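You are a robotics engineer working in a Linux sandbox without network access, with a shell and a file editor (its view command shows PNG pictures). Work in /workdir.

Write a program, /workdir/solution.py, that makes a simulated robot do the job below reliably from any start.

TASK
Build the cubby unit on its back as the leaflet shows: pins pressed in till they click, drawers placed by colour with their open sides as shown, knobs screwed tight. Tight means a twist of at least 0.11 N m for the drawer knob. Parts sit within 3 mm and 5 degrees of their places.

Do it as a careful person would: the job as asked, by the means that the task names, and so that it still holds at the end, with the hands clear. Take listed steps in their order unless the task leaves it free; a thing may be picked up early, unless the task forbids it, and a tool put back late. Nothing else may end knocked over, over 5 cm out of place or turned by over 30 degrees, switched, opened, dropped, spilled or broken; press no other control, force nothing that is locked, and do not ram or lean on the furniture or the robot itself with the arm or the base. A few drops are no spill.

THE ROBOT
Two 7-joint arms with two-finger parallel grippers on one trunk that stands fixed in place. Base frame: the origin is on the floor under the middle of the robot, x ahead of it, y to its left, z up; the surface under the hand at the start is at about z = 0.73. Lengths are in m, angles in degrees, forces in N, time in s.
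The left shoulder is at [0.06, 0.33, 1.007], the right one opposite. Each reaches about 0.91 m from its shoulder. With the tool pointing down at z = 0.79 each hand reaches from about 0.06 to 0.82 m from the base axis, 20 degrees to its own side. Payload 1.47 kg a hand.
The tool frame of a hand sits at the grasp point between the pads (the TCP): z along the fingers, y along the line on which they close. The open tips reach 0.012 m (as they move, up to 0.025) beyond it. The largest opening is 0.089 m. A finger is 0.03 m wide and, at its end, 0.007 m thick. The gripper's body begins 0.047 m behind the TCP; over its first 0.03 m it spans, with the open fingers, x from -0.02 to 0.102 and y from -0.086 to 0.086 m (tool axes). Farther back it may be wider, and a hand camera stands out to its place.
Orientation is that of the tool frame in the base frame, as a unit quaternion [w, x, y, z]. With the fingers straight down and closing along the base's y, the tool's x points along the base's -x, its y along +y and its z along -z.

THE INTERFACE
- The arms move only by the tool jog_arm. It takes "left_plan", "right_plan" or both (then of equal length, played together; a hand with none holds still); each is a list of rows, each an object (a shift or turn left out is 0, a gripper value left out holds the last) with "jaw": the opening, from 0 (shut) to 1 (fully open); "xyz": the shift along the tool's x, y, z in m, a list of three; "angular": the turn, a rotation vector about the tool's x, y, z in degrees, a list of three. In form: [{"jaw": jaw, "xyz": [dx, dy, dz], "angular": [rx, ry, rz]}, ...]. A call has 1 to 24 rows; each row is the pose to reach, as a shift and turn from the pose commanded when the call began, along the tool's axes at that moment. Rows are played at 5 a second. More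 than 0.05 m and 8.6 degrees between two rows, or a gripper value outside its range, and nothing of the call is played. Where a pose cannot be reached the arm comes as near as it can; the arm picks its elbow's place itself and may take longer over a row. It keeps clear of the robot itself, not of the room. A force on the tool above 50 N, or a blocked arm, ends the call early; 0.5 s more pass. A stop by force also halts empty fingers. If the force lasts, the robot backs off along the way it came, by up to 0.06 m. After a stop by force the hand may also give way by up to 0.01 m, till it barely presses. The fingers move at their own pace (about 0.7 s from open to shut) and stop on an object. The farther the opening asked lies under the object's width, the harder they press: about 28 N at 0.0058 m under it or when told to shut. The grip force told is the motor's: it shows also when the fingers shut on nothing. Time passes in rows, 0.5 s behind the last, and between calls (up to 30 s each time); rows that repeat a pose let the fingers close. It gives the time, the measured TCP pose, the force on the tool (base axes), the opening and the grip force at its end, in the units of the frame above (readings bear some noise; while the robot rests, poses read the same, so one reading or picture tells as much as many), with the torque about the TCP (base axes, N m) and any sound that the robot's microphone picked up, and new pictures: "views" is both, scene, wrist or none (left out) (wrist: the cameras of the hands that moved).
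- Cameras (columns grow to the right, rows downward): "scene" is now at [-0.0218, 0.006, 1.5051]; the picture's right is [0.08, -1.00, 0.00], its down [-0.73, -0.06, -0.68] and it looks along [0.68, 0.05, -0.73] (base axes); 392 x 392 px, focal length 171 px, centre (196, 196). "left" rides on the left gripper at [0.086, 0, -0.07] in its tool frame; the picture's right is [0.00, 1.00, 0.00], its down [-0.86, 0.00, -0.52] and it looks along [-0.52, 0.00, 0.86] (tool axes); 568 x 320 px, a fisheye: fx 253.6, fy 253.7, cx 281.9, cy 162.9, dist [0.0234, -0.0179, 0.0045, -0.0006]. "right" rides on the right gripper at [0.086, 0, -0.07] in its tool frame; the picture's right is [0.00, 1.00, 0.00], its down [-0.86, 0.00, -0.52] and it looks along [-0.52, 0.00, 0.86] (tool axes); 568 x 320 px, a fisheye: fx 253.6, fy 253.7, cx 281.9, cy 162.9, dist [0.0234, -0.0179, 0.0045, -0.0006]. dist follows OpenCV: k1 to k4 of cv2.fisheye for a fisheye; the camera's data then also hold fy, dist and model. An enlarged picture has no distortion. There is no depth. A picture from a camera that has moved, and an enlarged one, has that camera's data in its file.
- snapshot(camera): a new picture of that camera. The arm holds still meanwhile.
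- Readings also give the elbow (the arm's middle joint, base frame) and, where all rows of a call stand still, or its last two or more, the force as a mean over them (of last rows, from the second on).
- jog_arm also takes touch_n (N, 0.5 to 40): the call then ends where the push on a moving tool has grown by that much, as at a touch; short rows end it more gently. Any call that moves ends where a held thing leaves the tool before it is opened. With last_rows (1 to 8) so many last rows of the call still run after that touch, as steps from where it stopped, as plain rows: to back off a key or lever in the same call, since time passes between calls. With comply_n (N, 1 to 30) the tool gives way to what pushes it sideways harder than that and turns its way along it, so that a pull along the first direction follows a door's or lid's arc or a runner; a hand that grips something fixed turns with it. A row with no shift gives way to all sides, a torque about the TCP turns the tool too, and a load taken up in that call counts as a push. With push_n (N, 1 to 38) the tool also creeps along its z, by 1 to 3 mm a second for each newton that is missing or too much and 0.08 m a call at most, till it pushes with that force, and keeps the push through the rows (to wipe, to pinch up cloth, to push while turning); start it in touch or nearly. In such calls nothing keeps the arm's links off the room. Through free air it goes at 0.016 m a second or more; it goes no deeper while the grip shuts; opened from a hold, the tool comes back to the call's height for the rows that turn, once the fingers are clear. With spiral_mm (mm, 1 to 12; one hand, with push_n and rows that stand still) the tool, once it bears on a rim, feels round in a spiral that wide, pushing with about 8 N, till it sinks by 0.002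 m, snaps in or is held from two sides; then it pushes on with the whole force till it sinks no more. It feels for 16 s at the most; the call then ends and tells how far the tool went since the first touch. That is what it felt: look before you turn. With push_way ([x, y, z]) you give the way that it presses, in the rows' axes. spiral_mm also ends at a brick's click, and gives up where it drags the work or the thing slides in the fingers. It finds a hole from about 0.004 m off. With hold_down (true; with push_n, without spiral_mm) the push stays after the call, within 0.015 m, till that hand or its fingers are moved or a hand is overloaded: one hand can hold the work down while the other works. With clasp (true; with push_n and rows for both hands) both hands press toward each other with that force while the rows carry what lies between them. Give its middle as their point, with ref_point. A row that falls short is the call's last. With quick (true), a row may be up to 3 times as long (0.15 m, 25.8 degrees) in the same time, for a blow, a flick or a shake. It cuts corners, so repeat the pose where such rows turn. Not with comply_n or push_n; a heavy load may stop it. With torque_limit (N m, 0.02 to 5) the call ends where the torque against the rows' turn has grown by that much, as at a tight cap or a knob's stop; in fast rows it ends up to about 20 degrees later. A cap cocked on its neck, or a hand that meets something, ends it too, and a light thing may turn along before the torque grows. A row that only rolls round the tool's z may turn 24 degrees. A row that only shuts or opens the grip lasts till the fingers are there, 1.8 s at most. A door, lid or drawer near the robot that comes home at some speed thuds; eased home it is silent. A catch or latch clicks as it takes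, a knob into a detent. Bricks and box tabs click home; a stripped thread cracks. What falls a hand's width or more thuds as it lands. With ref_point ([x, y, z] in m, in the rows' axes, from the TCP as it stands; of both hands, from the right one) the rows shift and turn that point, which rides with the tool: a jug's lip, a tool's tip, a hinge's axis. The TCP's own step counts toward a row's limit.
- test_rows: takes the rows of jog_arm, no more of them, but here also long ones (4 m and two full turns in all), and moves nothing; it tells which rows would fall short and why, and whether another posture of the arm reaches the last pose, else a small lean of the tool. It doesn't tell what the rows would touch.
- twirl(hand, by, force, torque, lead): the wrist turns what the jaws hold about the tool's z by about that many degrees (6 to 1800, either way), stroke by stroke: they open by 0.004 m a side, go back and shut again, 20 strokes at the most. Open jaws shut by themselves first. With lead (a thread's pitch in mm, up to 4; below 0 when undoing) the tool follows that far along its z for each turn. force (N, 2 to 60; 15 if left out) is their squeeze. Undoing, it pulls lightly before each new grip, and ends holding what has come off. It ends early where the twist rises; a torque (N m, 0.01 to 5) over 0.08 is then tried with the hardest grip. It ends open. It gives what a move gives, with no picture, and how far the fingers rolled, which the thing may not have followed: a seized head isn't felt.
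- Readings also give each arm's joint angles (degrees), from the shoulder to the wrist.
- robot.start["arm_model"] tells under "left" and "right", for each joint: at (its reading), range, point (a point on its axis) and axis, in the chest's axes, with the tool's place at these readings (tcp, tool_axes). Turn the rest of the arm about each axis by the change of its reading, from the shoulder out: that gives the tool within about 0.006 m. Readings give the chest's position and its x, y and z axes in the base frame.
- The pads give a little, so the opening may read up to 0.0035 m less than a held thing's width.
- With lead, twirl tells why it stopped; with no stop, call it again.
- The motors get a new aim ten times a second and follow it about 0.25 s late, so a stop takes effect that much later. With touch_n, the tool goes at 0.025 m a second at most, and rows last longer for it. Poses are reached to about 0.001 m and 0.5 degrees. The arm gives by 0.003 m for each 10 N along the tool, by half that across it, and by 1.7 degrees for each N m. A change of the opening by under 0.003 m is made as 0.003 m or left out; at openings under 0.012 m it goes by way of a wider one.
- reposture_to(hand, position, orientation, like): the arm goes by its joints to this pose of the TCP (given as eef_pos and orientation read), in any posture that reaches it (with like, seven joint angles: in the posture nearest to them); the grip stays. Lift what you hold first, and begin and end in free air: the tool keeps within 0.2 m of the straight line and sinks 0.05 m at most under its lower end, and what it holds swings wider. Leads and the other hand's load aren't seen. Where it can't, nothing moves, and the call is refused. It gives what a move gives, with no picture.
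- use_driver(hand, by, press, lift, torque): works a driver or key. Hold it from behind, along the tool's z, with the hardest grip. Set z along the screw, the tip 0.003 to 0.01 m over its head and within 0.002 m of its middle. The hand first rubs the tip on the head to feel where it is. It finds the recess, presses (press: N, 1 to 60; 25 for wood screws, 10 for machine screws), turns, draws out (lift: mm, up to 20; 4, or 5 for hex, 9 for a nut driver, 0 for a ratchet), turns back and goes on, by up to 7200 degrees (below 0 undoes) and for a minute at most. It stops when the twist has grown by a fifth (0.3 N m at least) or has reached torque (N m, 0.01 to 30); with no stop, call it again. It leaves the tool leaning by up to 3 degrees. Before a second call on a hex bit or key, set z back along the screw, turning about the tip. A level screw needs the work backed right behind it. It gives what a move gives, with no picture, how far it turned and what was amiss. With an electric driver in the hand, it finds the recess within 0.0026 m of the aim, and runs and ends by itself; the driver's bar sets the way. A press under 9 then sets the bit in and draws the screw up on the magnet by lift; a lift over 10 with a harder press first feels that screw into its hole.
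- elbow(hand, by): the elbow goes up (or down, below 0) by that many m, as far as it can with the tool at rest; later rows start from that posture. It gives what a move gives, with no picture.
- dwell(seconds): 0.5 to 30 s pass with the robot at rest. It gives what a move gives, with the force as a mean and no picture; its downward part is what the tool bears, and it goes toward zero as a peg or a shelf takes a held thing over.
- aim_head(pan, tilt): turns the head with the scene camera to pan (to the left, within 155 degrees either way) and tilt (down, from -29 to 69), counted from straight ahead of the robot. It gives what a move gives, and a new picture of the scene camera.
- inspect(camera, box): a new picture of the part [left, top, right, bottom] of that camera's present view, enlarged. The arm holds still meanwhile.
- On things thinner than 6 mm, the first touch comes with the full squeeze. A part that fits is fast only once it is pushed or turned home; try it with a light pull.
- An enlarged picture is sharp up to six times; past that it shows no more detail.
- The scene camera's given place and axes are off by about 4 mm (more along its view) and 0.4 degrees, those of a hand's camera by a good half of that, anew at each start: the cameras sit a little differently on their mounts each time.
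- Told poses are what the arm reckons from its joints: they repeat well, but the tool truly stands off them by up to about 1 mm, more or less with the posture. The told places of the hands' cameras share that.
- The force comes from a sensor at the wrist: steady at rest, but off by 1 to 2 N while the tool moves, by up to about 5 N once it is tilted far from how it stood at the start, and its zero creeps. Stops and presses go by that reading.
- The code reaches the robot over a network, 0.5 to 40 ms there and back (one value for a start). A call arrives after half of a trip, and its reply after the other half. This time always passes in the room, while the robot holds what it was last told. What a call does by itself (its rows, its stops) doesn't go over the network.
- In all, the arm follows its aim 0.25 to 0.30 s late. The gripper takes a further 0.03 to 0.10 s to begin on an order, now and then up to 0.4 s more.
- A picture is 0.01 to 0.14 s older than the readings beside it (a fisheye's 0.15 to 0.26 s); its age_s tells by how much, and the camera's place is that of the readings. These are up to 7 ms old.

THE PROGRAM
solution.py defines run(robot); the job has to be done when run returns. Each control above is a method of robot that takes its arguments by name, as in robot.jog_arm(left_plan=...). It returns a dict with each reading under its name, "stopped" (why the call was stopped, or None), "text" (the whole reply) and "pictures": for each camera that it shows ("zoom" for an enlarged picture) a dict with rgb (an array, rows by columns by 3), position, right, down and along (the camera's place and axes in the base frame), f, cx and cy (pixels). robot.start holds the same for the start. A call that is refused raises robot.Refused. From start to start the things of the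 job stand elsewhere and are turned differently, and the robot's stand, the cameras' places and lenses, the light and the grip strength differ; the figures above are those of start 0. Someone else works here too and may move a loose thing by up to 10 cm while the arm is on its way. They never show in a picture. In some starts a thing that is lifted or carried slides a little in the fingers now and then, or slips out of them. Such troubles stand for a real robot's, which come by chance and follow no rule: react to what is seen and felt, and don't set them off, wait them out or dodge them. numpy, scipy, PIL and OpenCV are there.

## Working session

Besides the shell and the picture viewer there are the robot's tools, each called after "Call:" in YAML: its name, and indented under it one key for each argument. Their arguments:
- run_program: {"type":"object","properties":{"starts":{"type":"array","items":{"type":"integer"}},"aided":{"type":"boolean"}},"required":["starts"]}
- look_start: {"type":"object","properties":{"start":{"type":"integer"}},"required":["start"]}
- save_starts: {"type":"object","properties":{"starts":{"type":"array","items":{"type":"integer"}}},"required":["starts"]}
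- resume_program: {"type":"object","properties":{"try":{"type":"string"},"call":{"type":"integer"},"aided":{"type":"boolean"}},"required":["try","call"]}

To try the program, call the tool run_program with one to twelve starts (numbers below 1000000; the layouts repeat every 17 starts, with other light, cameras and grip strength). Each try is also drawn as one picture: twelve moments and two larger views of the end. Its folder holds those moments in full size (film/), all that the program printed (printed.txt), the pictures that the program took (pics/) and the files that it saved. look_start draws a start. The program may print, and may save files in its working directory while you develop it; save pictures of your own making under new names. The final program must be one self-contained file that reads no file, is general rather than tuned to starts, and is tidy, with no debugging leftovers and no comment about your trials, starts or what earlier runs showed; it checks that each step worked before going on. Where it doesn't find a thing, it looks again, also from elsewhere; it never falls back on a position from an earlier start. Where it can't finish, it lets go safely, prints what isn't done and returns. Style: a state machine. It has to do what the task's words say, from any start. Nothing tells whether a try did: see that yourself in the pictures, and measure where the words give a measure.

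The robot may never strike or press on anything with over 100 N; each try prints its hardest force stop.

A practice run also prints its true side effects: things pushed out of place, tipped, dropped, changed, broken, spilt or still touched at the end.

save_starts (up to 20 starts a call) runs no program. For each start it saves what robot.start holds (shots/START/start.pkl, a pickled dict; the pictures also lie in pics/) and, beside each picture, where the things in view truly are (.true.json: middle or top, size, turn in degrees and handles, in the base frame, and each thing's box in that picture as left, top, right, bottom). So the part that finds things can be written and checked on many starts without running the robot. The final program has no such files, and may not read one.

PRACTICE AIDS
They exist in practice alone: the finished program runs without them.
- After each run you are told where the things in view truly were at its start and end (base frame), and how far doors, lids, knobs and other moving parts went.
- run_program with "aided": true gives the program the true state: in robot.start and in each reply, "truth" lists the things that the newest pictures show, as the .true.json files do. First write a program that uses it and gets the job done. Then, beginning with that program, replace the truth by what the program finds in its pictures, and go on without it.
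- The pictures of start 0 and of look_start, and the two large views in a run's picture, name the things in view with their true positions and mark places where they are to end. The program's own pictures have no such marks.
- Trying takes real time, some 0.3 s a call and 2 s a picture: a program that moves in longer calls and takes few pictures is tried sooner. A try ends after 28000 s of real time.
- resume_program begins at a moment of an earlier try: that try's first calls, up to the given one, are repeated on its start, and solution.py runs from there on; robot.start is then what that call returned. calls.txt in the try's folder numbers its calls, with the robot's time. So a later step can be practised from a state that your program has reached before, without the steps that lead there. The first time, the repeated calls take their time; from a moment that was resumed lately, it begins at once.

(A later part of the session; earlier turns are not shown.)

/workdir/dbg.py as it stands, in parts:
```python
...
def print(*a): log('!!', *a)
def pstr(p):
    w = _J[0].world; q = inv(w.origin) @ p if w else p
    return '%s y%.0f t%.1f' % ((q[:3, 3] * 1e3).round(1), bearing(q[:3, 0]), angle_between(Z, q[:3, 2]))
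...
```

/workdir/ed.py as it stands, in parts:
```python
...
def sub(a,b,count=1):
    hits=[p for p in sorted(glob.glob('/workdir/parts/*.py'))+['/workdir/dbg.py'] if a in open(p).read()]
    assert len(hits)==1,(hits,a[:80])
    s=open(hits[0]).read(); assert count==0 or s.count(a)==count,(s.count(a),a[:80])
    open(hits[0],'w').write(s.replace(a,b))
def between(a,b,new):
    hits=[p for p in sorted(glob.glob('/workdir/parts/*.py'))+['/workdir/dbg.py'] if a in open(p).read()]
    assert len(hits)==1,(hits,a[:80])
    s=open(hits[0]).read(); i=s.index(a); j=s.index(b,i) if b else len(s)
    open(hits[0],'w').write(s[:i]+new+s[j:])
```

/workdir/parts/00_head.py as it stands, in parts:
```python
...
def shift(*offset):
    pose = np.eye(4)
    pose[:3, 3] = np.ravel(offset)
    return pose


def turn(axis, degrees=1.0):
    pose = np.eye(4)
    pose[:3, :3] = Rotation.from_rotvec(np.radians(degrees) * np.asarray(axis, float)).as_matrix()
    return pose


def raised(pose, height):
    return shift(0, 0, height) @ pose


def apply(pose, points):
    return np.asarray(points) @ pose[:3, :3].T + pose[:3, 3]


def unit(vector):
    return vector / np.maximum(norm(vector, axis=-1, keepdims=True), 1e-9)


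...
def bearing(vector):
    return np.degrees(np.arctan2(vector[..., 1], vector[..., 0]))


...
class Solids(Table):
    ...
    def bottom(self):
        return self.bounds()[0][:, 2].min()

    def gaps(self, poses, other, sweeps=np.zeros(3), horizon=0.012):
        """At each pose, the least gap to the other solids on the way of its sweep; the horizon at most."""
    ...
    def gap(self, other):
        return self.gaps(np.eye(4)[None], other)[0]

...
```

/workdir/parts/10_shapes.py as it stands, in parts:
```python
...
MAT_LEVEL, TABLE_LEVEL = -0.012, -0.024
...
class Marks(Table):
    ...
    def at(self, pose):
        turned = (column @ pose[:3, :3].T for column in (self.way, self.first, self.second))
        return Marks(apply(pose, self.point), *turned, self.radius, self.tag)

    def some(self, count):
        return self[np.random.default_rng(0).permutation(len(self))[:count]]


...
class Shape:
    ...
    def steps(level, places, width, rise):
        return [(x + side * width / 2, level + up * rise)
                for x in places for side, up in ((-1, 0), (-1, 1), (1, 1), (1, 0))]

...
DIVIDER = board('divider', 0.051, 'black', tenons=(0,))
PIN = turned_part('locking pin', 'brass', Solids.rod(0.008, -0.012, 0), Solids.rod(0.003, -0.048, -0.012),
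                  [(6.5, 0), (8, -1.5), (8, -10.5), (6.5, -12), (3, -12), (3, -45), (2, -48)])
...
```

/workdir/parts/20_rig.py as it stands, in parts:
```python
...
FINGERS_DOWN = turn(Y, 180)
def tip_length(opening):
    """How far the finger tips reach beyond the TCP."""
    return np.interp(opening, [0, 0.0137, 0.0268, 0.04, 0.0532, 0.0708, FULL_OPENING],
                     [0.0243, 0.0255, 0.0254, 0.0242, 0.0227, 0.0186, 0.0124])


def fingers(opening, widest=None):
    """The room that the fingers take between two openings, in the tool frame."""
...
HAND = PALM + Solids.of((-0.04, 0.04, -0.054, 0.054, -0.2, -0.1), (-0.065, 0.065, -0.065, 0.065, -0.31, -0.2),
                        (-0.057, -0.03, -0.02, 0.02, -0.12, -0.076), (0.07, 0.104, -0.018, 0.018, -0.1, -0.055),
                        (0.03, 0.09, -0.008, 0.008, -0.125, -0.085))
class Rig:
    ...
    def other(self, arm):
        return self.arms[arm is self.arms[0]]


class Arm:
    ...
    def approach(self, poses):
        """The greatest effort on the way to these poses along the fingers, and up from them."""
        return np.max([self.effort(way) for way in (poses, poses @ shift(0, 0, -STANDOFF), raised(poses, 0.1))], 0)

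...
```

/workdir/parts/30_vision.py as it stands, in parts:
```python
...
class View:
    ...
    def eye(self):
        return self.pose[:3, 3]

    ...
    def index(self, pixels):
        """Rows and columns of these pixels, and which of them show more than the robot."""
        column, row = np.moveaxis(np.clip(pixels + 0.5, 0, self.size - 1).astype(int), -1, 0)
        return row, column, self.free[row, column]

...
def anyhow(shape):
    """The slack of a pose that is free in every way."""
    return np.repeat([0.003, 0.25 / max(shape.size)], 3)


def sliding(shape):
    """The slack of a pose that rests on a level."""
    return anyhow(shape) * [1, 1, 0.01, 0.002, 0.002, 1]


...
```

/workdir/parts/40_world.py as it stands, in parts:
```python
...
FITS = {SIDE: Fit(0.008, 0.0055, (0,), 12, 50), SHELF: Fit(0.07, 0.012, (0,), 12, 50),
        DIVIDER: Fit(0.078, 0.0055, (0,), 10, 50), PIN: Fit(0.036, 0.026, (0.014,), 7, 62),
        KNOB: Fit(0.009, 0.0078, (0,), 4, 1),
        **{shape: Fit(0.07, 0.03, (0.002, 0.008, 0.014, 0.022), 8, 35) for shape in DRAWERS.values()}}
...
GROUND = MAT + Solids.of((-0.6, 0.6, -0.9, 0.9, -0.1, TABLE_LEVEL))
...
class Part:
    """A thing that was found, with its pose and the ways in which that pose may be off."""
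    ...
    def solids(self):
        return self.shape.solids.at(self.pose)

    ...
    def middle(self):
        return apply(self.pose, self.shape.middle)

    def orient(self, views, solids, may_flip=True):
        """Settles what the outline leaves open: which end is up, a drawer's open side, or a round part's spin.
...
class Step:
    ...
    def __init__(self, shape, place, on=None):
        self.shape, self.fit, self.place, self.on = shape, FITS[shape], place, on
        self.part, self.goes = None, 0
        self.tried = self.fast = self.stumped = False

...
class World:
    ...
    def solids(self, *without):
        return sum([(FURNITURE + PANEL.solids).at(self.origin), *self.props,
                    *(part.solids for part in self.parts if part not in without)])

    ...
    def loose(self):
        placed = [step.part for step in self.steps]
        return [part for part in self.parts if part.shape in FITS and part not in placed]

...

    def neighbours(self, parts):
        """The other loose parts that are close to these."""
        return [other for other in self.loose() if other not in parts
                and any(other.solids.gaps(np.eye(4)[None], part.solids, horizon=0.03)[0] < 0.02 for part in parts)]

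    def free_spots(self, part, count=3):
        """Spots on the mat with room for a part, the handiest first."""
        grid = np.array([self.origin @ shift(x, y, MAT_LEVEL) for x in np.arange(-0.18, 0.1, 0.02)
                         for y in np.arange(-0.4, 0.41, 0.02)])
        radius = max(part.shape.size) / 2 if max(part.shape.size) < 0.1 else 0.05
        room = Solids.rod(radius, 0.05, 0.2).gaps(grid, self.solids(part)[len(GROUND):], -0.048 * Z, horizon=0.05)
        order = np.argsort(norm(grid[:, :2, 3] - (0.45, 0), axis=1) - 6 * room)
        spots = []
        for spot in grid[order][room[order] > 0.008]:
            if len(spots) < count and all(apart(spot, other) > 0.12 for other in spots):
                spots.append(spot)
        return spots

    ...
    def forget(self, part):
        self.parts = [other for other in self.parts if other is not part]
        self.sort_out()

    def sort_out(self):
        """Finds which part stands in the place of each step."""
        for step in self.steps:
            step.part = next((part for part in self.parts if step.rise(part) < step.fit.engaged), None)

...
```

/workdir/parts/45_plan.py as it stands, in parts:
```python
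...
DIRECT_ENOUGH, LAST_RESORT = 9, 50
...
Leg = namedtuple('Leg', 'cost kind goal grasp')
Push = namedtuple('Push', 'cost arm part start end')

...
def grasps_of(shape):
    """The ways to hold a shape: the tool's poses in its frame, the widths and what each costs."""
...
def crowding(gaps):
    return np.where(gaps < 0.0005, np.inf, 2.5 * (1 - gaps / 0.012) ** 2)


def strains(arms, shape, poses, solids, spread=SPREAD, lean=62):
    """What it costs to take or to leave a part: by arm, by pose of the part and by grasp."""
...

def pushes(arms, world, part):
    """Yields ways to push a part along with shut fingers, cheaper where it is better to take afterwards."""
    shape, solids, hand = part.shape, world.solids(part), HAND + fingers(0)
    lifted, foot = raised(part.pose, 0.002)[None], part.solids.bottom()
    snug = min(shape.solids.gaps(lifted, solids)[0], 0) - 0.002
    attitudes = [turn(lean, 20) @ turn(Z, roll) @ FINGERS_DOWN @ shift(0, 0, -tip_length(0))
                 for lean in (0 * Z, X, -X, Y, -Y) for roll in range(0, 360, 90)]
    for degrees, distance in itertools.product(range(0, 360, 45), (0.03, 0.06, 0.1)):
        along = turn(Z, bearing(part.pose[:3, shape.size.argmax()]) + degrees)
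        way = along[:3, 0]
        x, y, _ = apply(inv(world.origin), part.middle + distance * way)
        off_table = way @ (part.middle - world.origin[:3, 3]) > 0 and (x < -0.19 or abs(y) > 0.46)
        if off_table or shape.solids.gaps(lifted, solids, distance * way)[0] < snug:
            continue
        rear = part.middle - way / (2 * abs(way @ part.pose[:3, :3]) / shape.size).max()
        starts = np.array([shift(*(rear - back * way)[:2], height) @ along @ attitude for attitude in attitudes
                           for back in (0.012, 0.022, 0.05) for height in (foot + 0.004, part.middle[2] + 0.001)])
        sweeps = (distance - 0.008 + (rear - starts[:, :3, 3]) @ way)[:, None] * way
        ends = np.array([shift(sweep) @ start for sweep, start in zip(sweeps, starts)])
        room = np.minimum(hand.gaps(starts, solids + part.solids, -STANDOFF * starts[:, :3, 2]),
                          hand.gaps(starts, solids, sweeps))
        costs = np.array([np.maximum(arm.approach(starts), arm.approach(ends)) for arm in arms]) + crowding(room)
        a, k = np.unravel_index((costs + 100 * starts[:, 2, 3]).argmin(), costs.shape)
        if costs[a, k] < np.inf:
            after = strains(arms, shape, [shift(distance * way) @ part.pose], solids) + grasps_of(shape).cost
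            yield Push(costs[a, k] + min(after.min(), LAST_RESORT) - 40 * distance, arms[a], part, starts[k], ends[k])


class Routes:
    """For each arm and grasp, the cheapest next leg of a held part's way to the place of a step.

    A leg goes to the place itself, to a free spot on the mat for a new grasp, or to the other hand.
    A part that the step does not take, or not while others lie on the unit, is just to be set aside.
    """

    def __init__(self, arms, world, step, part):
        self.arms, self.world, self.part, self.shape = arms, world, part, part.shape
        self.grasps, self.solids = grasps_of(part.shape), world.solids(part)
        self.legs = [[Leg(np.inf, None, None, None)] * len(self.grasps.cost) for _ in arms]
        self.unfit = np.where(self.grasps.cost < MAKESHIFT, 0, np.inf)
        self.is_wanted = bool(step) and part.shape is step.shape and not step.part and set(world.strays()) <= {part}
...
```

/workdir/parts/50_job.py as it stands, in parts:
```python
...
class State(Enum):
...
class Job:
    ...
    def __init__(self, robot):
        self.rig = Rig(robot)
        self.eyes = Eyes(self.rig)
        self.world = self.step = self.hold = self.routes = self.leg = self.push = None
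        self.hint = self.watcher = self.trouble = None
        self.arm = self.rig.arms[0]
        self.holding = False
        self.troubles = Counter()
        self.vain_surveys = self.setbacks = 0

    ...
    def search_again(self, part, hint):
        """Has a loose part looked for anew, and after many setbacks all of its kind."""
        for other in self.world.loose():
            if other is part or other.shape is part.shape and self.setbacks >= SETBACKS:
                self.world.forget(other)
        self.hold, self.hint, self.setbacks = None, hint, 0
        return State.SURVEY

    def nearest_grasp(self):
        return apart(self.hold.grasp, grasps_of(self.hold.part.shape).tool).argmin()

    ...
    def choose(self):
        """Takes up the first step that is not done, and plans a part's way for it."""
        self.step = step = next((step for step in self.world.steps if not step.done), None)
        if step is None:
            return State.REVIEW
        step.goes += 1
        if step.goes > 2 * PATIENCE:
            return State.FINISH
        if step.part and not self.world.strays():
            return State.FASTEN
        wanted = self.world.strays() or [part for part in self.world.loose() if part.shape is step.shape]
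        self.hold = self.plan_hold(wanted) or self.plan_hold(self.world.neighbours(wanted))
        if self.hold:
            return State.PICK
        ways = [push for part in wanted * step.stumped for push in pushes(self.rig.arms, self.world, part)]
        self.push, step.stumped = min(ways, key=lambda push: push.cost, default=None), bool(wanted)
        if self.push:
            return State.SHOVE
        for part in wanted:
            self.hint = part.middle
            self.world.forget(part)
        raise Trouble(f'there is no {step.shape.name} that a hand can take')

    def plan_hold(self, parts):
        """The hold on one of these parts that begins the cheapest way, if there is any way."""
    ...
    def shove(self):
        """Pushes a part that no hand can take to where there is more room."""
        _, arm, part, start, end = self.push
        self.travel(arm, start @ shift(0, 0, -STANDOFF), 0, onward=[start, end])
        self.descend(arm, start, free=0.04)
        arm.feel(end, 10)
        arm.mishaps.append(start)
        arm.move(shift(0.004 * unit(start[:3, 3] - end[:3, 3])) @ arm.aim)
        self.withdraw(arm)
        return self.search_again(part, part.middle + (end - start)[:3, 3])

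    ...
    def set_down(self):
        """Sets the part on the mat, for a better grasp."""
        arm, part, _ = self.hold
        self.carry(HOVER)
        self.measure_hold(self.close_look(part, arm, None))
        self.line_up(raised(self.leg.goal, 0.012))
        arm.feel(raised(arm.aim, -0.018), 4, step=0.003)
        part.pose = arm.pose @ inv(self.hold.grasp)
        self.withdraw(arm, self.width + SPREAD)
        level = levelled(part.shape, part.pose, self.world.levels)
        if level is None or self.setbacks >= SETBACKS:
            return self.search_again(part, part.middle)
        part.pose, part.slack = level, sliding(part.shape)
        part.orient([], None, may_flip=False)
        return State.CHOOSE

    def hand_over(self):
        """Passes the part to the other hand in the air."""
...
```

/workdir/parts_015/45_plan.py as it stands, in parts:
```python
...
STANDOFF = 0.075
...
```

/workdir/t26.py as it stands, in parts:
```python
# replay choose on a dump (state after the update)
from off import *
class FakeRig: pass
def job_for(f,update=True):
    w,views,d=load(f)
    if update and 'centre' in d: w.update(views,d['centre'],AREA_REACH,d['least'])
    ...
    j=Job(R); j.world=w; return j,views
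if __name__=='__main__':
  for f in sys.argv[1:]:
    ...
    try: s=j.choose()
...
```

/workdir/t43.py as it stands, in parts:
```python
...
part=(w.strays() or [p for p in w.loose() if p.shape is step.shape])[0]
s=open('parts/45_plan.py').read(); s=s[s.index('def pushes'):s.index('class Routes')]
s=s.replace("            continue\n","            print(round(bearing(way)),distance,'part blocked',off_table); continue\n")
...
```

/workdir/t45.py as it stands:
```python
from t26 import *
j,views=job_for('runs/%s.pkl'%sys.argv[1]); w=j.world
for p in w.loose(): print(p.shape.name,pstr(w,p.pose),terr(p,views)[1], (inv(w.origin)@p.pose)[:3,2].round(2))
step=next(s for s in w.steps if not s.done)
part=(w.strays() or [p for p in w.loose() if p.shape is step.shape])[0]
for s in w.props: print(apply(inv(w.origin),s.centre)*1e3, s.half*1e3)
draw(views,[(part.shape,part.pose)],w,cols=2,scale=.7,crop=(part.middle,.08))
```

```bash
cd /workdir && python t45.py 041_start109/u119 > /dev/null; ls runs/041_start109 | grep -v pkl; tail -60 runs/041_start109/log.txt 2>/dev/null | cut -c1-200
```

```text
calls.txt
film
film.png
log.txt
pics
printed.txt
solution.py
1111.5   update [183, 184, 185, 186] [-115.1  -47.5   20. ] y-0 t0.0 cpu 1 missing {}
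1111.5   update [183, 184, 185, 186] [-115.1  -47.5   20. ] y-0 t0.0 cpu 3 missing {}
1111.5     + locking pin 0.41 [-112.4  -42.1   -1.2] y58 t80.3 ERR[0.9 1.2 3.2] ty-177.0 tt82
1133.3    #779 reposture_to {'like': [29.54885575052241, 0.0, 0.0, 110.0, 0.0, 70.0, 98.72592517784767]}  [] tcp [ 22.9  60.4 339.8] w88.7 [33.7, 0.1, -3.9, 96.7, 7.9, 82.2, 97.8]
1136.1   update [187, 188, 189, 190] [ 0. -0. 60.] y-0 t0.0 cpu 1 missing {}
1136.1 !! CHOOSE: there is no locking pin that a hand can take
1136.1 RECOVER #782
1136.1 SURVEY #782
1154.1   update [191, 192, 193, 194] [-115.4  -47.3   20. ] y-0 t0.0 cpu 1 missing {}
1154.1   update [191, 192, 193, 194] [-115.4  -47.3   20. ] y-0 t0.0 cpu 3 missing {}
1154.1     + locking pin 0.41 [-111.5  -42.8   -2. ] y58 t80.2 ERR[1.5 0.7 2.4] ty-177.0 tt82
1174.8    #807 reposture_to {'like': [29.547276525583637, 0.0, 0.0, 110.0, 0.0, 70.0, 98.8388040221609]}  [] tcp [ 22.4  61.  340.3] w88.7 [100.1, -0.8, -69.9, 97.1, 7.3, 81.8, 98.6]
1177.7   update [195, 196, 197, 198] [ 0. -0. 60.] y-0 t0.0 cpu 1 missing {}
1177.7 !! CHOOSE: there is no locking pin that a hand can take
1177.7 RECOVER #810
1177.7 SURVEY #810
1189.1    #816 reposture_to {'like': [49.38273292116441, 0.0, 0.0, 110.0, 0.0, 70.0, -107.48590071739795]}  [] tcp [-138.4  -36.9  299.6] w88.7 [49.0, -18.7, 0.3, 121.5, 2.1, 77.8, -108.0]
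1199.4   update [199, 200, 201, 202] [-114.7  -47.9   20. ] y-0 t0.0 cpu 1 missing {}
1199.4   update [199, 200, 201, 202] [-114.7  -47.9   20. ] y-0 t0.0 cpu 3 missing {}
1199.4     + locking pin 0.41 [-111.4  -42.6   -1.2] y57 t80.8 ERR[1.4 1.  3.4] ty-177.0 tt82
1212.7    #831 reposture_to {'like': [52.115192041896506, 0.0, 0.0, 110.0, 0.0, 70.0, -98.71019100593963]}  [] tcp [-56.7 -31.3 339.5] w88.7 [58.0, -0.2, -6.0, 97.0, -8.2, 81.8, -97.8]
1223.9   update [203, 204, 205, 206] [ 0. -0. 60.] y-0 t0.0 cpu 1 missing {}
1223.9 !! CHOOSE: there is no locking pin that a hand can take
1223.9 RECOVER #840
1223.9 SURVEY #840
1241.5   update [207, 208, 209, 210] [-114.6  -47.7   20. ] y-0 t0.0 cpu 0 missing {}
1241.5   update [207, 208, 209, 210] [-114.6  -47.7   20. ] y-0 t0.0 cpu 2 missing {}
1241.5     + locking pin 0.41 [-111.3  -42.5   -0.6] y58 t79.4 ERR[1.6 1.1 3.4] ty-177.0 tt82
1254.5    #859 reposture_to {'like': [52.044645397628116, 0.0, 0.0, 110.0, 0.0, 70.0, -98.73069658430926]}  [] tcp [-57.8 -30.7 339.3] w88.7 [57.2, -0.3, -5.2, 97.1, -8.0, 81.9, -97.8]
1264.9   update [211, 212, 213, 214] [ 0. -0. 60.] y-0 t0.0 cpu 1 missing {}
1264.9 !! CHOOSE: there is no locking pin that a hand can take
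1264.9 RECOVER #868
1264.9 SURVEY #868
1275.8    #874 reposture_to {'like': [49.27547309243174, 0.0, 0.0, 110.0, 0.0, 70.0, -107.65558829714251]}  [] tcp [-138.3  -37.1  299.8] w88.7 [48.4, -18.6, 0.6, 121.4, 2.5, 77.8, -108.4]
1286.0   update [215, 216, 217, 218] [-114.6  -47.6   20. ] y-0 t0.0 cpu 0 missing {}
1286.0   update [215, 216, 217, 218] [-114.6  -47.6   20. ] y-0 t0.0 cpu 2 missing {}
1286.0     + locking pin 0.44 [-111.6  -42.3   -1.2] y58 t80.7 ERR[1.4 1.1 3.4] ty-177.0 tt82
1297.7    #889 reposture_to {'like': [52.007254270405674, 0.0, 0.0, 110.0, 0.0, 70.0, -98.7680911599266]}  [] tcp [-55.7 -31.6 339.2] w88.7 [129.1, 0.9, -77.9, 96.7, -7.0, 81.9, -98.7]
1304.8    #894 reposture_to {'like': [40.79489453242031, 0.0, 0.0, 110.0, 0.0, 70.0, -0.025689736822698706]}  [] tcp [ 48.9 -40.9 339.9] w88.7 [40.7, 30.9, 0.1, 52.4, -0.1, 104.9, 0.0]
1312.2   update [219, 220, 221, 222] [ 0. -0. 60.] y-0 t0.0 cpu 1 missing {}
1312.2 !! CHOOSE: there is no locking pin that a hand can take
1312.2 RECOVER #900
1312.2 SURVEY #900
1329.8   update [223, 224, 225, 226] [-114.7  -47.4   20. ] y-0 t0.0 cpu 0 missing {}
1329.8   update [223, 224, 225, 226] [-114.7  -47.4   20. ] y-0 t0.0 cpu 2 missing {}
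1329.8     + locking pin 0.41 [-111.9  -42.2   -1.8] y59 t80.5 ERR[1.4 1.  2.6] ty-177.0 tt82
1345.5    #922 reposture_to {'like': [40.81947819456177, 0.0, 0.0, 110.0, 0.0, 70.0, 0.04735023057497756]}  [] tcp [ 48.9 -41.9 339.8] w88.7 [40.4, 30.9, 0.9, 52.3, -0.7, 104.8, 0.1]
1352.3   update [227, 228, 229, 230] [ 0. -0. 60.] y-0 t0.0 cpu 1 missing {}
1352.3 !! CHOOSE: there is no locking pin that a hand can take
1352.3 RECOVER #928
1352.3 SURVEY #928
1363.2    #934 reposture_to {'like': [49.344082297402544, 0.0, 0.0, 110.0, 0.0, 70.0, -107.67412980259218]}  [] tcp [-138.5  -37.   299.8] w88.7 [48.9, -18.7, 0.5, 121.5, 1.9, 77.8, -108.3]
1373.4   update [231, 232, 233, 234] [-115.   -47.4   20. ] y-0 t0.0 cpu 1 missing {}
1373.4   update [231, 232, 233, 234] [-115.   -47.4   20. ] y-0 t0.0 cpu 2 missing {}
1373.4     + locking pin 0.42 [-111.5  -42.6   -0.8] y57 t81.0 ERR[1.3 0.9 3.8] ty-177.0 tt82
1388.7    #952 reposture_to {'like': [40.70667790991658, 0.0, 0.0, 110.0, 0.0, 70.0, -0.06545198788694506]}  [] tcp [ 49.6 -41.2 339.8] w88.7 [40.4, 31.2, 0.4, 51.8, -0.2, 105.2, 0.0]
1396.1   update [235, 236, 237, 238] [ 0. -0. 60.] y-0 t0.0 cpu 1 missing {}
1396.1 !! CHOOSE: there is no locking pin that a hand can take
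1396.1 FINISH #958
1396.1 !! Not done: locking pin, divider, divider, divider, green drawer, blue drawer, yellow drawer, red drawer, knob, knob, knob, knob.
```

View /workdir/tmp/a.png

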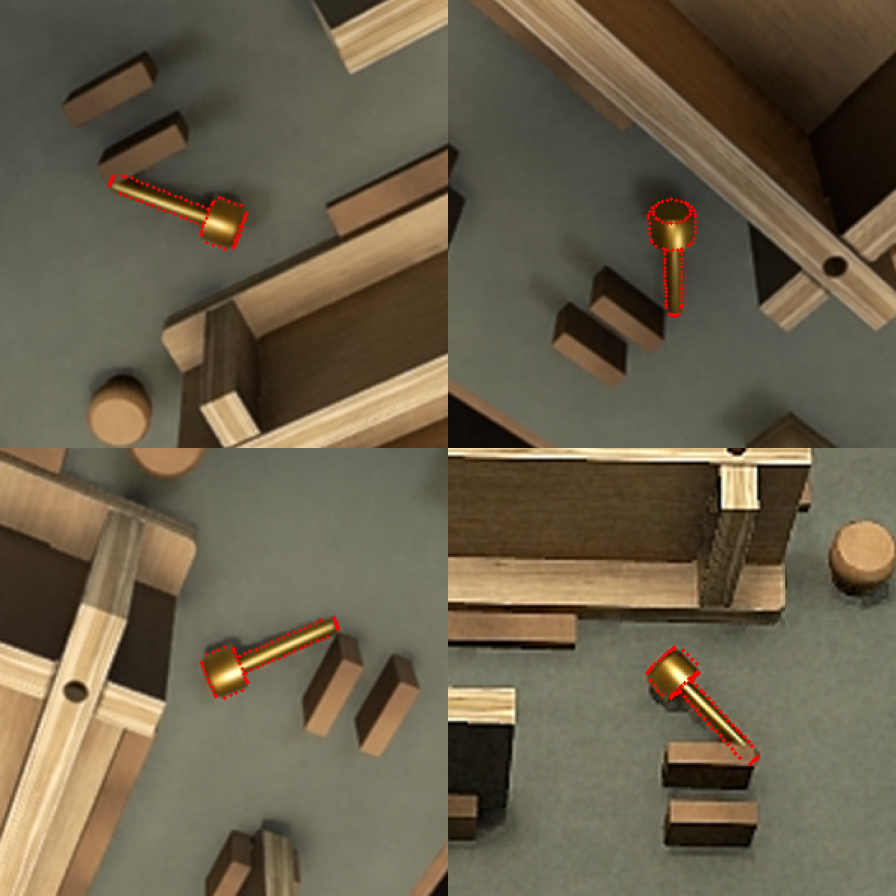

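```bash
cd /workdir && nproc && cat > t46.py <<'E'
# Monte Carlo: a part lies somewhere near the unit; does choose get it (ideal pushes)?
import os
os.environ['OMP_NUM_THREADS']='1'; os.environ['OPENBLAS_NUM_THREADS']='1'
from t26 import *
import copy, multiprocessing as mp
def trial(seed):
    rng=np.random.default_rng(seed)
    j,views=job_for('runs/041_start109/u119.pkl',update=False); w=j.world
    for p in w.loose():
        if p.shape is PIN: w.forget(p)
        if p.shape is DIVIDER and (inv(w.origin)@p.pose)[1,3]>.15: p.pose=w.origin@shift(-.1608,-.096,.066)@turn(Z,90)
    while True:
        x,y=rng.uniform(-.2,.13),rng.uniform(-.2,.2)
        pose=w.origin@shift(x,y,0)@turn(Z,rng.uniform(0,360))@turn(Y,82)@shift(-PIN.middle)
        pose=raised(pose,w.origin[2,3]+MAT_LEVEL-PIN.solids.at(pose).bottom())
        if PIN.solids.at(raised(pose,.0005)).gap(w.solids()[len(GROUND):])>0: break
    pin=Part(PIN,pose,anyhow(PIN)/3); pin.orient([],None,may_flip=False); w.parts.append(pin); w.sort_out()
    log=[]; t=time.time()
    for k in range(14):
        try: s=j.choose()
        except Trouble as e:
            log.append('T'); j.troubles[j.step]+=1
            if pin not in w.parts: w.parts.append(pin)
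            continue
        if s is State.PICK:
            if j.hold.part is pin: log.append('OK'); break
            leg=j.routes.legs[j.rig.arms.index(j.hold.arm)][j.nearest_grasp()]
            j.hold.part.pose=leg.goal; log.append('n:'+j.hold.part.shape.name[:3])
        elif s is State.SHOVE:
            _,arm,part,start,end=j.push[:5]; arm.mishaps.append(start)
            way=unit((end-start)[:3,3]); hand=fingers(0).at(end)
            for _ in range(200):
                if part.solids.gaps(np.eye(4)[None],hand,way*.12)[0]>0: break
                part.pose=shift(way*.001)@part.pose
            log.append('p%d'%_)
        if log[-5:]==['T']*5: break
    return seed,pstr(w,pose),log,round(time.time()-t)
if __name__=='__main__':
    seeds=eval(sys.argv[1])
    with mp.Pool(int(os.cpu_count())) as P:
        R=P.map(trial,seeds,1)
    for r in R:
        if r[2]!=['OK']: print(*r)
    print(sum(r[2]==['OK'] for r in R),'direct;',sum(r[2][-1]=='OK' for r in R),'of',len(R), [r[0] for r in R if r[2][-1]!='OK'])
E
time python t46.py "range(80)"
```

```text
2
2 [-111.3  -86.1   -2.3] y-67 t82.0 ['T', 'T', 'T', 'T', 'T', 'T', 'T', 'T', 'T', 'T', 'T', 'T', 'T', 'T'] 5
3 [ -13.3 -159.9   -2.4] y156 t82.0 ['n:gre', 'T', 'p38', 'OK'] 5
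4 [-26.4 161.7  -2.3] y172 t82.0 ['T', 'p109', 'OK'] 4
10 [ 118.3 -122.2   -2.4] y-62 t82.0 ['T', 'p31', 'p108', 'OK'] 4
13 [ 87.6 136.6  -2.4] y-68 t82.0 ['T', 'p101', 'OK'] 4
15 [-181.6   33.4   -2.3] y53 t82.0 ['n:div', 'T', 'p47', 'n:div', 'p39', 'OK'] 8
16 [ 94.3 143.3  -2.4] y16 t82.0 ['T', 'T', 'T', 'T', 'T', 'T', 'T', 'T', 'T', 'T', 'T', 'T', 'T', 'T'] 7
17 [  73.3 -137.7   -2.4] y-159 t82.0 ['T', 'T', 'T', 'T', 'T', 'T', 'T', 'T', 'T', 'T', 'T', 'T', 'T', 'T'] 8
21 [-164.7   51.6   -2.3] y-7 t82.0 ['n:div', 'n:div', 'T', 'p76', 'T', 'T', 'T', 'T', 'T', 'T', 'T', 'T', 'T', 'T'] 11
23 [-134.7 -118.6   -2.3] y-102 t82.0 ['n:div', 'T', 'T', 'T', 'T', 'T', 'T', 'T', 'T', 'T', 'T', 'T', 'T', 'T'] 7
25 [ -76.5 -193.6   -2.3] y70 t82.0 ['n:kno', 'OK'] 6
26 [119.3  13.6  -2.4] y73 t82.0 ['T', 'p39', 'p39', 'OK'] 4
30 [-117.2  -25.1   -2.3] y33 t82.0 ['n:div', 'n:div', 'T', 'p38', 'OK'] 8
31 [-177.2 -130.2   -2.3] y-8 t82.0 ['n:div', 'T', 'p95', 'n:kno', 'p70', 'n:gre', 'OK'] 11
32 [-151.4   33.    -2.3] y136 t82.0 ['n:div', 'T', 'T', 'T', 'T', 'T', 'T', 'T', 'T', 'T', 'T', 'T', 'T', 'T'] 5
35 [ 118.4 -161.3   -2.4] y0 t82.0 ['n:blu', 'OK'] 3
36 [-105.9  101.6   -2.3] y-29 t82.0 ['n:div', 'OK'] 5
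39 [-129.1 -101.9   -2.3] y81 t82.0 ['n:div', 'T', 'T', 'T', 'T', 'T', 'T', 'T', 'T', 'T', 'T', 'T', 'T', 'T'] 7
40 [  45.7 -151.3   -2.4] y39 t82.0 ['n:gre', 'T', 'T', 'T', 'T', 'T', 'T', 'T', 'T', 'T', 'T', 'T', 'T', 'T'] 8
42 [  36.  -163.2   -2.4] y-9 t82.0 ['T', 'T', 'T', 'T', 'T', 'T', 'T', 'T', 'T', 'T', 'T', 'T', 'T', 'T'] 4
44 [ 123.5 -139.7   -2.4] y-51 t82.0 ['T', 'T', 'T', 'T', 'T', 'T', 'T', 'T', 'T', 'T', 'T', 'T', 'T', 'T'] 7
45 [ -82.7 -185.7   -2.3] y178 t82.0 ['n:gre', 'n:kno', 'OK'] 7
48 [-125.4 -154.9   -2.3] y31 t82.0 ['T', 'p61', 'OK'] 3
51 [110.8 -71.2  -2.4] y92 t82.0 ['T', 'p117', 'p68', 'p108', 'n:blu', 'OK'] 7
53 [-199.2   92.8   -2.3] y119 t82.0 ['n:div', 'T', 'p39', 'OK'] 6
54 [ -15.2 -163.9   -2.4] y164 t82.0 ['n:gre', 'T', 'p30', 'OK'] 5
55 [-123.9   -8.8   -2.3] y-89 t82.0 ['T', 'p135', 'OK'] 3
64 [-89.8 146.4  -2.3] y30 t82.0 ['T', 'T', 'T', 'T', 'T', 'T', 'T', 'T', 'T', 'T', 'T', 'T', 'T', 'T'] 10
67 [ 75.5 140.2  -2.4] y-11 t82.0 ['T', 'p109', 'T', 'T', 'T', 'T', 'T', 'T', 'T', 'T', 'T', 'T', 'T', 'T'] 31
71 [-116.     5.1   -2.3] y-86 t82.0 ['T', 'p107', 'p59', 'OK'] 4
73 [  71.5 -156.2   -2.4] y-21 t82.0 ['n:blu', 'T', 'T', 'T', 'T', 'T', 'T', 'T', 'T', 'T', 'T', 'T', 'T', 'T'] 7
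75 [-132.7 -143.8   -2.3] y-121 t82.0 ['T', 'p41', 'T', 'T', 'T', 'T', 'T', 'T', 'T', 'T', 'T', 'T', 'T', 'T'] 5
77 [-152.8  -60.4   -2.3] y-47 t82.0 ['n:div', 'n:div', 'OK'] 8
78 [-67.7 165.4  -2.3] y-173 t82.0 ['T', 'p108', 'p99', 'OK'] 6
79 [-184.  -160.8   -2.3] y45 t82.0 ['T', 'p39', 'n:div', 'OK'] 5
45 direct; 66 of 80 [2, 16, 17, 21, 23, 32, 39, 40, 42, 44, 64, 67, 73, 75]
real	2m51.396s
user	5m20.796s
sys	0m13.799s
```

```bash
cd /workdir && cat ed.py | head -30; python - <<'E'
s=open('parts/45_plan.py').read()
a=s.index('def pushes'); b=s.index('class Routes')
new='''def pushes(arms, world, part):
    """Yields ways to push a part along with shut fingers, cheaper where it is better to take afterwards.

    A pin's shaft may be in the way, as it swings aside.
    """
    shape, solids, hand = part.shape, world.solids(part), HAND + fingers(0)
    lifted, foot = raised(part.pose, 0.002)[None], part.solids.bottom()
    snug = min(shape.solids.gaps(lifted, solids)[0], 0) - 0.002
    attitudes = [turn(lean, degrees) @ turn(Z, roll) @ FINGERS_DOWN for roll in range(0, 360, 90)
                 for lean, degrees in [(Z, 0), *itertools.product((X, -X, Y, -Y), (18, 36))]]
    tips = [shift(-hand.at(pose)[len(HAND)::5].centre.mean(0) * [1, 1, 0]) @ pose for pose in attitudes]
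    tips = [shift(-back, aside, height - hand.at(pose).bottom()) @ pose @ shift(0, 0, 0)
            for pose in [attitude @ shift(0, 0, -tip_length(0)) for attitude in attitudes]
            for back in (0.012, 0.022, 0.05) for aside in (0, -0.008, 0.008)
            for height in (0.003, part.middle[2] - foot)]
    tips = np.array(tips)
    headings = bearing(part.pose[:3, shape.size.argmax()]), bearing(world.origin[:3, 0])
    for heading, degrees, distance in itertools.product(headings, range(0, 360, 45), (0.03, 0.06, 0.1)):
        along = turn(Z, heading + degrees)
        way = along[:3, 0]
        x, y, _ = apply(inv(world.origin), part.middle + distance * way)
        off_table = way @ (part.middle - world.origin[:3, 3]) > 0 and (x < -0.19 or abs(y) > 0.46)
        if off_table or shape.body.gaps(lifted, solids, distance * way)[0] < snug:
            continue
        rear = part.middle - way / (2 * abs(way @ part.pose[:3, :3]) / shape.size).max()
        starts = shift(*rear[:2], foot) @ along @ tips
        sweeps = (distance - 0.008 + (rear - starts[:, :3, 3]) @ way)[:, None] * way
        ends = np.array([shift(sweep) @ start for sweep, start in zip(sweeps, starts)])
        room = np.minimum(hand.gaps(starts, solids + part.solids, -STANDOFF * starts[:, :3, 2]),
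                          hand.gaps(starts, solids, sweeps))
        miss = hand.gaps(starts, shape.body.at(part.pose), sweeps)
        costs = (np.array([np.maximum(arm.approach(starts), arm.approach(ends)) for arm in arms]) + crowding(room)
                 + np.where(miss < -0.004, 0, np.inf) + 200 * abs(tips[:, 1, 3]) * 0)
        a, k = np.unravel_index((costs + 100 * starts[:, 2, 3]).argmin(), costs.shape)
        if costs[a, k] < np.inf:
            after = strains(arms, shape, [shift(distance * way) @ part.pose], solids) + grasps_of(shape).cost
            swings = shape.solids.gaps(lifted, solids, distance * way)[0] < snug
            yield Push(costs[a, k] + min(after.min(), LAST_RESORT) - 40 * distance + 10 * swings,
                       arms[a], part, starts[k], ends[k])


'''
open('parts/45_plan.py','w').write(s[:a]+new+s[b:])
s=open('t46.py').read()
a=s.index("            way=unit((end-start)"); b=s.index("            log.append('p%d'%_)")
s=s[:a]+'''            way=unit((end-start)[:3,3]); sol=w.solids(part)[len(GROUND):]; n=int(norm((end-start)[:3,3])/.001); _=0
            for i in range(n):
                hand=fingers(0).at(shift(way*.001*i)@start)
                if part.shape.body.at(part.pose).gap(hand)>0: continue
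                head=part.middle+way*.001; tip=apply(part.pose,(0,0,-.048)); h0=bearing(part.middle-tip); h=bearing(head-tip)
                for d in (0,2,-2,5,-5,9,-9):
                    q=shift(head)@turn(Z,h-h0+d)@shift(-part.middle)@part.pose
                    if PIN.solids.at(raised(q,.0005)).gap(sol)>-.0003: part.pose=q; _+=1; break
                else: break
            part.orient([],None,may_flip=False)
'''+s[b:]
open('t46.py','w').write(s)
E
time python t46.py "[2, 16, 17, 21, 23, 32, 39, 40, 42, 44, 64, 67, 73, 75]"
```

```text
import glob
def sub(a,b,count=1):
    hits=[p for p in sorted(glob.glob('/workdir/parts/*.py'))+['/workdir/dbg.py'] if a in open(p).read()]
    assert len(hits)==1,(hits,a[:80])
    s=open(hits[0]).read(); assert count==0 or s.count(a)==count,(s.count(a),a[:80])
    open(hits[0],'w').write(s.replace(a,b))
def between(a,b,new):
    hits=[p for p in sorted(glob.glob('/workdir/parts/*.py'))+['/workdir/dbg.py'] if a in open(p).read()]
    assert len(hits)==1,(hits,a[:80])
    s=open(hits[0]).read(); i=s.index(a); j=s.index(b,i) if b else len(s)
    open(hits[0],'w').write(s[:i]+new+s[j:])
2 [-111.3  -86.1   -2.3] y-67 t82.0 ['T', 'p99', 'OK'] 8
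16 [ 94.3 143.3  -2.4] y16 t82.0 ['T', 'p104', 'OK'] 14
17 [  73.3 -137.7   -2.4] y-159 t82.0 ['T', 'T', 'T', 'T', 'T', 'T', 'T', 'T', 'T', 'T', 'T', 'T', 'T', 'T'] 91
21 [-164.7   51.6   -2.3] y-7 t82.0 ['n:div', 'n:div', 'T', 'p61', 'OK'] 9
23 [-134.7 -118.6   -2.3] y-102 t82.0 ['n:div', 'T', 'p61', 'OK'] 9
32 [-151.4   33.    -2.3] y136 t82.0 ['n:div', 'T', 'p36', 'p101', 'OK'] 13
39 [-129.1 -101.9   -2.3] y81 t82.0 ['n:div', 'T', 'p64', 'OK'] 9
40 [  45.7 -151.3   -2.4] y39 t82.0 ['n:gre', 'T', 'p27', 'OK'] 12
42 [  36.  -163.2   -2.4] y-9 t82.0 ['T', 'p30', 'n:gre', 'n:kno', 'p58', 'OK'] 21
44 [ 123.5 -139.7   -2.4] y-51 t82.0 ['T', 'p28', 'p97', 'OK'] 16
64 [-89.8 146.4  -2.3] y30 t82.0 ['T', 'p107', 'OK'] 12
67 [ 75.5 140.2  -2.4] y-11 t82.0 ['T', 'p99', 'OK'] 12
73 [  71.5 -156.2   -2.4] y-21 t82.0 ['n:blu', 'T', 'p107', 'OK'] 12
75 [-132.7 -143.8   -2.3] y-121 t82.0 ['T', 'p30', 'OK'] 9
0 direct; 13 of 14 [17]
real	2m5.712s
user	3m51.352s
sys	0m15.027s
```

```bash
cd /workdir && python - <<'E'
from ed import *
between('def pushes','class Routes','''@cache
def prods():
    """Poses of the shut hand from which it may push along x through the origin, with its lowest point at that level."""
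    attitudes = [turn(lean, degrees) @ turn(Z, roll) @ FINGERS_DOWN @ shift(0, 0, -tip_length(0))
                 for lean, degrees in [(Z, 0), *itertools.product((X, -X, Y, -Y), (18, 36))]
                 for roll in range(0, 360, 90)]
    return np.array([shift(-back, aside, -fingers(0).at(pose).bottom()) @ pose for pose in attitudes
                     for back in (0.012, 0.022, 0.05) for aside in (0, -0.008, 0.008)])


def pushes(arms, world, part):
    """Yields ways to push a part along with shut fingers, cheaper where it is better to take afterwards.

    They go by the part's axes or by the unit's. Only its body needs a free way, as a pin's shaft swings aside.
    """
    shape, solids, hand = part.shape, world.solids(part), HAND + fingers(0)
    lifted, heights = raised(part.pose, 0.002)[None], (part.solids.bottom() + 0.003, part.middle[2])
    snug = min(shape.solids.gaps(lifted, solids)[0], 0) - 0.002
    headings = bearing(part.pose[:3, shape.size.argmax()]), bearing(world.origin[:3, 0])
    for heading, degrees, distance in itertools.product(headings, range(0, 360, 45), (0.03, 0.06, 0.1)):
        along = turn(Z, heading + degrees)
        way = along[:3, 0]
        x, y, _ = apply(inv(world.origin), part.middle + distance * way)
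        off_table = way @ (part.middle - world.origin[:3, 3]) > 0 and (x < -0.19 or abs(y) > 0.46)
        body_room, room = (some.gaps(lifted, solids, distance * way)[0] for some in (shape.body, shape.solids))
        if off_table or body_room < snug:
            continue
        rear = part.middle - way / (2 * abs(way @ part.pose[:3, :3]) / shape.size).max()
        starts = np.concatenate([shift(*rear[:2], height) @ along @ prods() for height in heights])
        sweeps = (distance - 0.008 + (rear - starts[:, :3, 3]) @ way)[:, None] * way
        ends = np.array([shift(sweep) @ start for sweep, start in zip(sweeps, starts)])
        gaps = np.minimum(hand.gaps(starts, solids + part.solids, -STANDOFF * starts[:, :3, 2]),
                          hand.gaps(starts, solids, sweeps))
        purchase = np.minimum(-0.004 - fingers(0).gaps(starts, shape.body.at(part.pose), sweeps), 0.012)
        costs = np.array([np.maximum(arm.approach(starts), arm.approach(ends)) for arm in arms])
        costs += crowding(gaps) + crowding(purchase) + 10 * (room < snug)
        a, k = np.unravel_index((costs + 100 * starts[:, 2, 3]).argmin(), costs.shape)
        if costs[a, k] < np.inf:
            after = strains(arms, shape, [shift(distance * way) @ part.pose], solids) + grasps_of(shape).cost
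            yield Push(costs[a, k] + min(after.min(), LAST_RESORT) - 40 * distance, arms[a], part, starts[k], ends[k])


''')
between('    def neighbours','    def free_spots','''    def neighbours(self, parts, reach):
        """The other loose parts that are so close to these."""
        return [other for other in self.loose() if other not in parts
                and any(other.solids.gaps(np.eye(4)[None], part.solids, horizon=reach)[0] < reach for part in parts)]

''')
sub('''        self.hold = self.plan_hold(wanted) or self.plan_hold(self.world.neighbours(wanted))
''','''        in_the_way = self.world.neighbours(wanted, 0.02 if self.troubles[step] < 3 else 0.05)
        self.hold = self.plan_hold(wanted) or self.plan_hold(in_the_way)
''')
E
cat > t46.py <<'E'
# Monte Carlo: a part lies somewhere near the unit; does choose get it (ideal pushes)?  usage: t46.py kind seeds [in]
import os
os.environ['OMP_NUM_THREADS']='1'; os.environ['OPENBLAS_NUM_THREADS']='1'
from t26 import *
import copy, multiprocessing as mp
KIND=sys.argv[1]; INSIDE=len(sys.argv)>3
def setup(seed):
    rng=np.random.default_rng(seed)
    j,views=job_for('runs/041_start109/u119.pkl',update=False); w=j.world
    for p in w.loose():
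        if p.shape is PIN: w.forget(p)
        if p.shape is DIVIDER and (inv(w.origin)@p.pose)[1,3]>.15: p.pose=w.origin@shift(-.1608,-.096,.066)@turn(Z,90)
    upto={'pin':8,'div':9+seed%3,'drawer':12+seed%4,'knob':16+seed%4}[KIND]
    for s in w.steps[8:upto]:
        p=next((p for p in w.loose() if p.shape is s.shape),None)
        if p is None: p=Part(s.shape,s.target,sliding(s.shape)); w.parts.append(p)
        p.pose=s.target; s.part=p; s.fast=True
    shape=w.steps[upto].shape
    loose=[p for p in w.loose() if p.shape is shape]
    for p in loose: w.parts.remove(p)
    keep=loose[1:]
    for p in keep: p.shape=copy.copy(p.shape); w.parts.append(p)
    for p in keep: FITS[p.shape]=FITS[shape]
    while True:
        x,y=(rng.uniform(-.06,.06),rng.uniform(-.1,.1)) if INSIDE else (rng.uniform(-.2,.13),rng.uniform(-.22,.22))
        att={'pin':[turn(Y,82)],'div':[turn(X,90),turn(X,-90)],'knob':[np.eye(4),turn(Y,80),turn(Y,80),turn(X,180)],
             'drawer':[turn(Y,90)@turn(Z,90*k) for k in range(4)]+[np.eye(4)]}[KIND]
        pose=w.origin@shift(x,y,0)@turn(Z,rng.uniform(0,360))@att[rng.integers(len(att))]@shift(-shape.middle)
        pose=raised(pose,w.origin[2,3]+(0 if INSIDE else MAT_LEVEL)-shape.solids.at(pose).bottom())
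        if shape.solids.at(raised(pose,.0005)).gap(w.solids()[len(GROUND):])>0: break
    pin=Part(shape,pose,anyhow(shape)/3); pin.orient([],None,may_flip=False); w.parts.append(pin); w.sort_out()
    return j,w,pin
def trial(seed):
    j,w,pin=setup(seed); pose=pin.pose
    log=[]; t=time.time()
    for k in range(16):
        try: s=j.choose()
        except Trouble as e:
            log.append('T'); j.troubles[j.step]+=1
            if pin not in w.parts: w.parts.append(pin)
            if log[-4:]==['T']*4: break
            continue
        if s is State.PICK:
            if j.hold.part is pin: log.append('OK'); break
            leg=j.routes.legs[j.rig.arms.index(j.hold.arm)][j.nearest_grasp()]
            j.hold.part.pose=leg.goal; log.append('n:'+j.hold.part.shape.name[:3])
        elif s is State.SHOVE:
            _,arm,part,start,end=j.push[:5]; arm.mishaps.append(start)
            way=unit((end-start)[:3,3]); sol=w.solids(part)[len(GROUND):]; n=int(norm((end-start)[:3,3])/.001); _=0
            for i in range(n):
                hand=fingers(0).at(shift(way*.001*i)@start)
                if part.shape.body.at(part.pose).gap(hand)>0: continue
                head=part.middle+way*.001; tip=apply(part.pose,(0,0,-.048)); h0=bearing(part.middle-tip); h=bearing(head-tip) if part.shape is PIN else h0
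                for d in (0,2,-2,5,-5,9,-9):
                    q=shift(head)@turn(Z,h-h0+d)@shift(-part.middle)@part.pose
                    if part.shape.solids.at(raised(q,.0005)).gap(sol)>-.0003: part.pose=q; _+=1; break
                else: break
            part.orient([],None,may_flip=False)
            log.append('p%d'%_)
    return seed,pstr(w,pose),log,round(time.time()-t)
if __name__=='__main__':
    seeds=eval(sys.argv[2])
    with mp.Pool(int(os.cpu_count())) as P:
        R=P.map(trial,seeds,1)
    for r in R:
        if r[2][-1]!='OK' or len(r[2])>5: print(r[0],r[1],' '.join(r[2]),r[3])
    print(sum(r[2]==['OK'] for r in R),'direct;',sum(r[2][-1]=='OK' for r in R),'of',len(R), [r[0] for r in R if r[2][-1]!='OK'])
E
time python t46.py pin "range(100)"
```

```text
32 [-151.4   35.9   -2.3] y136 t82.0 n:div T p37 p30 p15 p0 p0 p0 p0 p0 p0 p0 p0 p0 p0 p0 39
40 [  66.9 -139.8   -2.4] y50 t82.0 n:blu T T T n:gre n:blu n:blu n:blu n:blu n:blu n:blu n:blu n:blu n:blu n:blu n:blu 32
51 [110.8 -78.9  -2.4] y92 t82.0 T p103 p105 p107 p107 p31 p29 T T T T 73
57 [ -94.7 -136.8   -2.3] y174 t82.0 n:kno T p37 T T n:gre n:gre n:gre n:gre n:gre n:gre n:gre n:gre n:gre n:gre n:gre 43
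68 direct; 96 of 100 [32, 40, 51, 57]
real	5m2.827s
user	9m37.972s
sys	0m17.905s
```

```bash
cd /workdir && python - <<'E'
from ed import *
sub("Push = namedtuple('Push', 'cost arm part start end')","Push = namedtuple('Push', 'cost arm part start end goal')")
sub('''def pushes(arms, world, part):
    """Yields ways to push a part along with shut fingers, cheaper where it is better to take afterwards.
''','''def pushes(arms, world, part, earlier):
    """Yields ways to push a part along with shut fingers, cheaper to a new goal where it is better to take.
''')
sub('''        way = along[:3, 0]
        x, y, _ = apply(inv(world.origin), part.middle + distance * way)
''','''        way = along[:3, 0]
        goal = part.middle + distance * way
        x, y, _ = apply(inv(world.origin), goal)
''')
sub('''            yield Push(costs[a, k] + min(after.min(), LAST_RESORT) - 40 * distance, arms[a], part, starts[k], ends[k])
''','''            repeats = sum(norm(push.goal - goal) < 0.015 for push in earlier)
            yield Push(costs[a, k] + min(after.min(), LAST_RESORT) - 40 * distance + LAST_RESORT * repeats,
                       arms[a], part, starts[k], ends[k], goal)
''')
sub('''        in_the_way = self.world.neighbours(wanted, 0.02 if self.troubles[step] < 3 else 0.05)
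        self.hold = self.plan_hold(wanted) or self.plan_hold(in_the_way)
''','''        near = self.world.neighbours(wanted, 0.02 if self.troubles[step] + len(step.pushes) < 4 else 0.05)
        self.hold = self.plan_hold(wanted) or self.plan_hold([part for part in near if part not in step.set_down])
''')
sub('''        ways = [push for part in wanted * step.stumped for push in pushes(self.rig.arms, self.world, part)]
        self.push, step.stumped = min(ways, key=lambda push: push.cost, default=None), bool(wanted)
        if self.push:
            return State.SHOVE
''','''        ways = [push for part in wanted * step.stumped for push in pushes(self.rig.arms, self.world, part, step.pushes)]
        step.stumped = bool(wanted)
        if ways:
            step.pushes.append(min(ways, key=lambda push: push.cost))
            return State.SHOVE
''')
sub("self.hold = self.routes = self.leg = self.push = None","self.hold = self.routes = self.leg = None")
sub("_, arm, part, start, end = self.push","_, arm, part, start, end, goal = self.step.pushes[-1]")
sub("        arm.mishaps.append(start)\n","")
sub("return self.search_again(part, part.middle + (end - start)[:3, 3])","return self.search_again(part, goal)")
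sub("        self.part, self.goes = None, 0\n","        self.part, self.goes, self.pushes, self.set_down = None, 0, [], []\n")
sub('''        part.orient([], None, may_flip=False)
        return State.CHOOSE
''','''        part.orient([], None, may_flip=False)
        self.step.set_down.append(part)
        return State.CHOOSE
''')
s=open('t46.py').read()
s=s.replace("j.push[:5]; arm.mishaps.append(start)","j.step.pushes[-1][:5]").replace("j.hold.part.pose=leg.goal;","j.hold.part.pose=leg.goal; j.step.set_down.append(j.hold.part);")
open('t46.py','w').write(s)
E
grep -n "push" dbg.py; time python t46.py pin "[32,40,51,57]"; time python t46.py knob "range(50)"
```

```text
66:        log('   #%d' % _C[0], tool, {k: v for k, v in kw.items() if 'plan' not in k and k not in ('push_way', 'position', 'orientation', 'hand')}, (r['stopped'] or (r['text'] if tool == 'test_rows' else '')).split('; the commanded')[0].replace('the force on the tool changed by as much as was asked', 'touch')[:170], heard, 'tcp', pstr(a.pose).split(' y')[0], 'w%.1f' % (a.opening * 1e3), *([a.reading('joint angles')] if tool in ('test_rows', 'reposture_to') else []))
82:        if s is State.SHOVE: p = self.push; log('PUSH', p.part.shape.name, pstr(p.part.pose), p.arm.side, pstr(p.start), '>', pstr(p.end), '%.1f' % p.cost, 'cpu %.1f' % (time.process_time() - t))
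32 [-151.4   35.9   -2.3] y136 t82.0 n:div T p37 p36 n:div OK 13
40 [  66.9 -139.8   -2.4] y50 t82.0 n:blu T T T T 26
57 [ -94.7 -136.8   -2.3] y174 t82.0 n:kno T p37 T T n:gre T T T T 63
0 direct; 2 of 4 [40, 57]
39 direct; 50 of 50 []
real	1m29.420s
user	1m54.542s
sys	0m6.238s

real	4m38.236s
user	8m22.376s
sys	0m15.541s
```

```bash
cd /workdir && python - <<'E'
from ed import *
sub("p = self.push;","p = self.step.pushes[-1];")
E
(time timeout 560 python t46.py div "range(36)") 2>&1 | tail -20
```

```text
34 direct; 36 of 36 []

real	2m15.728s
user	4m22.948s
sys	0m2.115s
```

```bash
cd /workdir && (time timeout 560 python t46.py drawer "range(36)") 2>&1 | tail -20
```

```text
36 direct; 36 of 36 []

real	0m52.811s
user	1m40.176s
sys	0m0.674s
```

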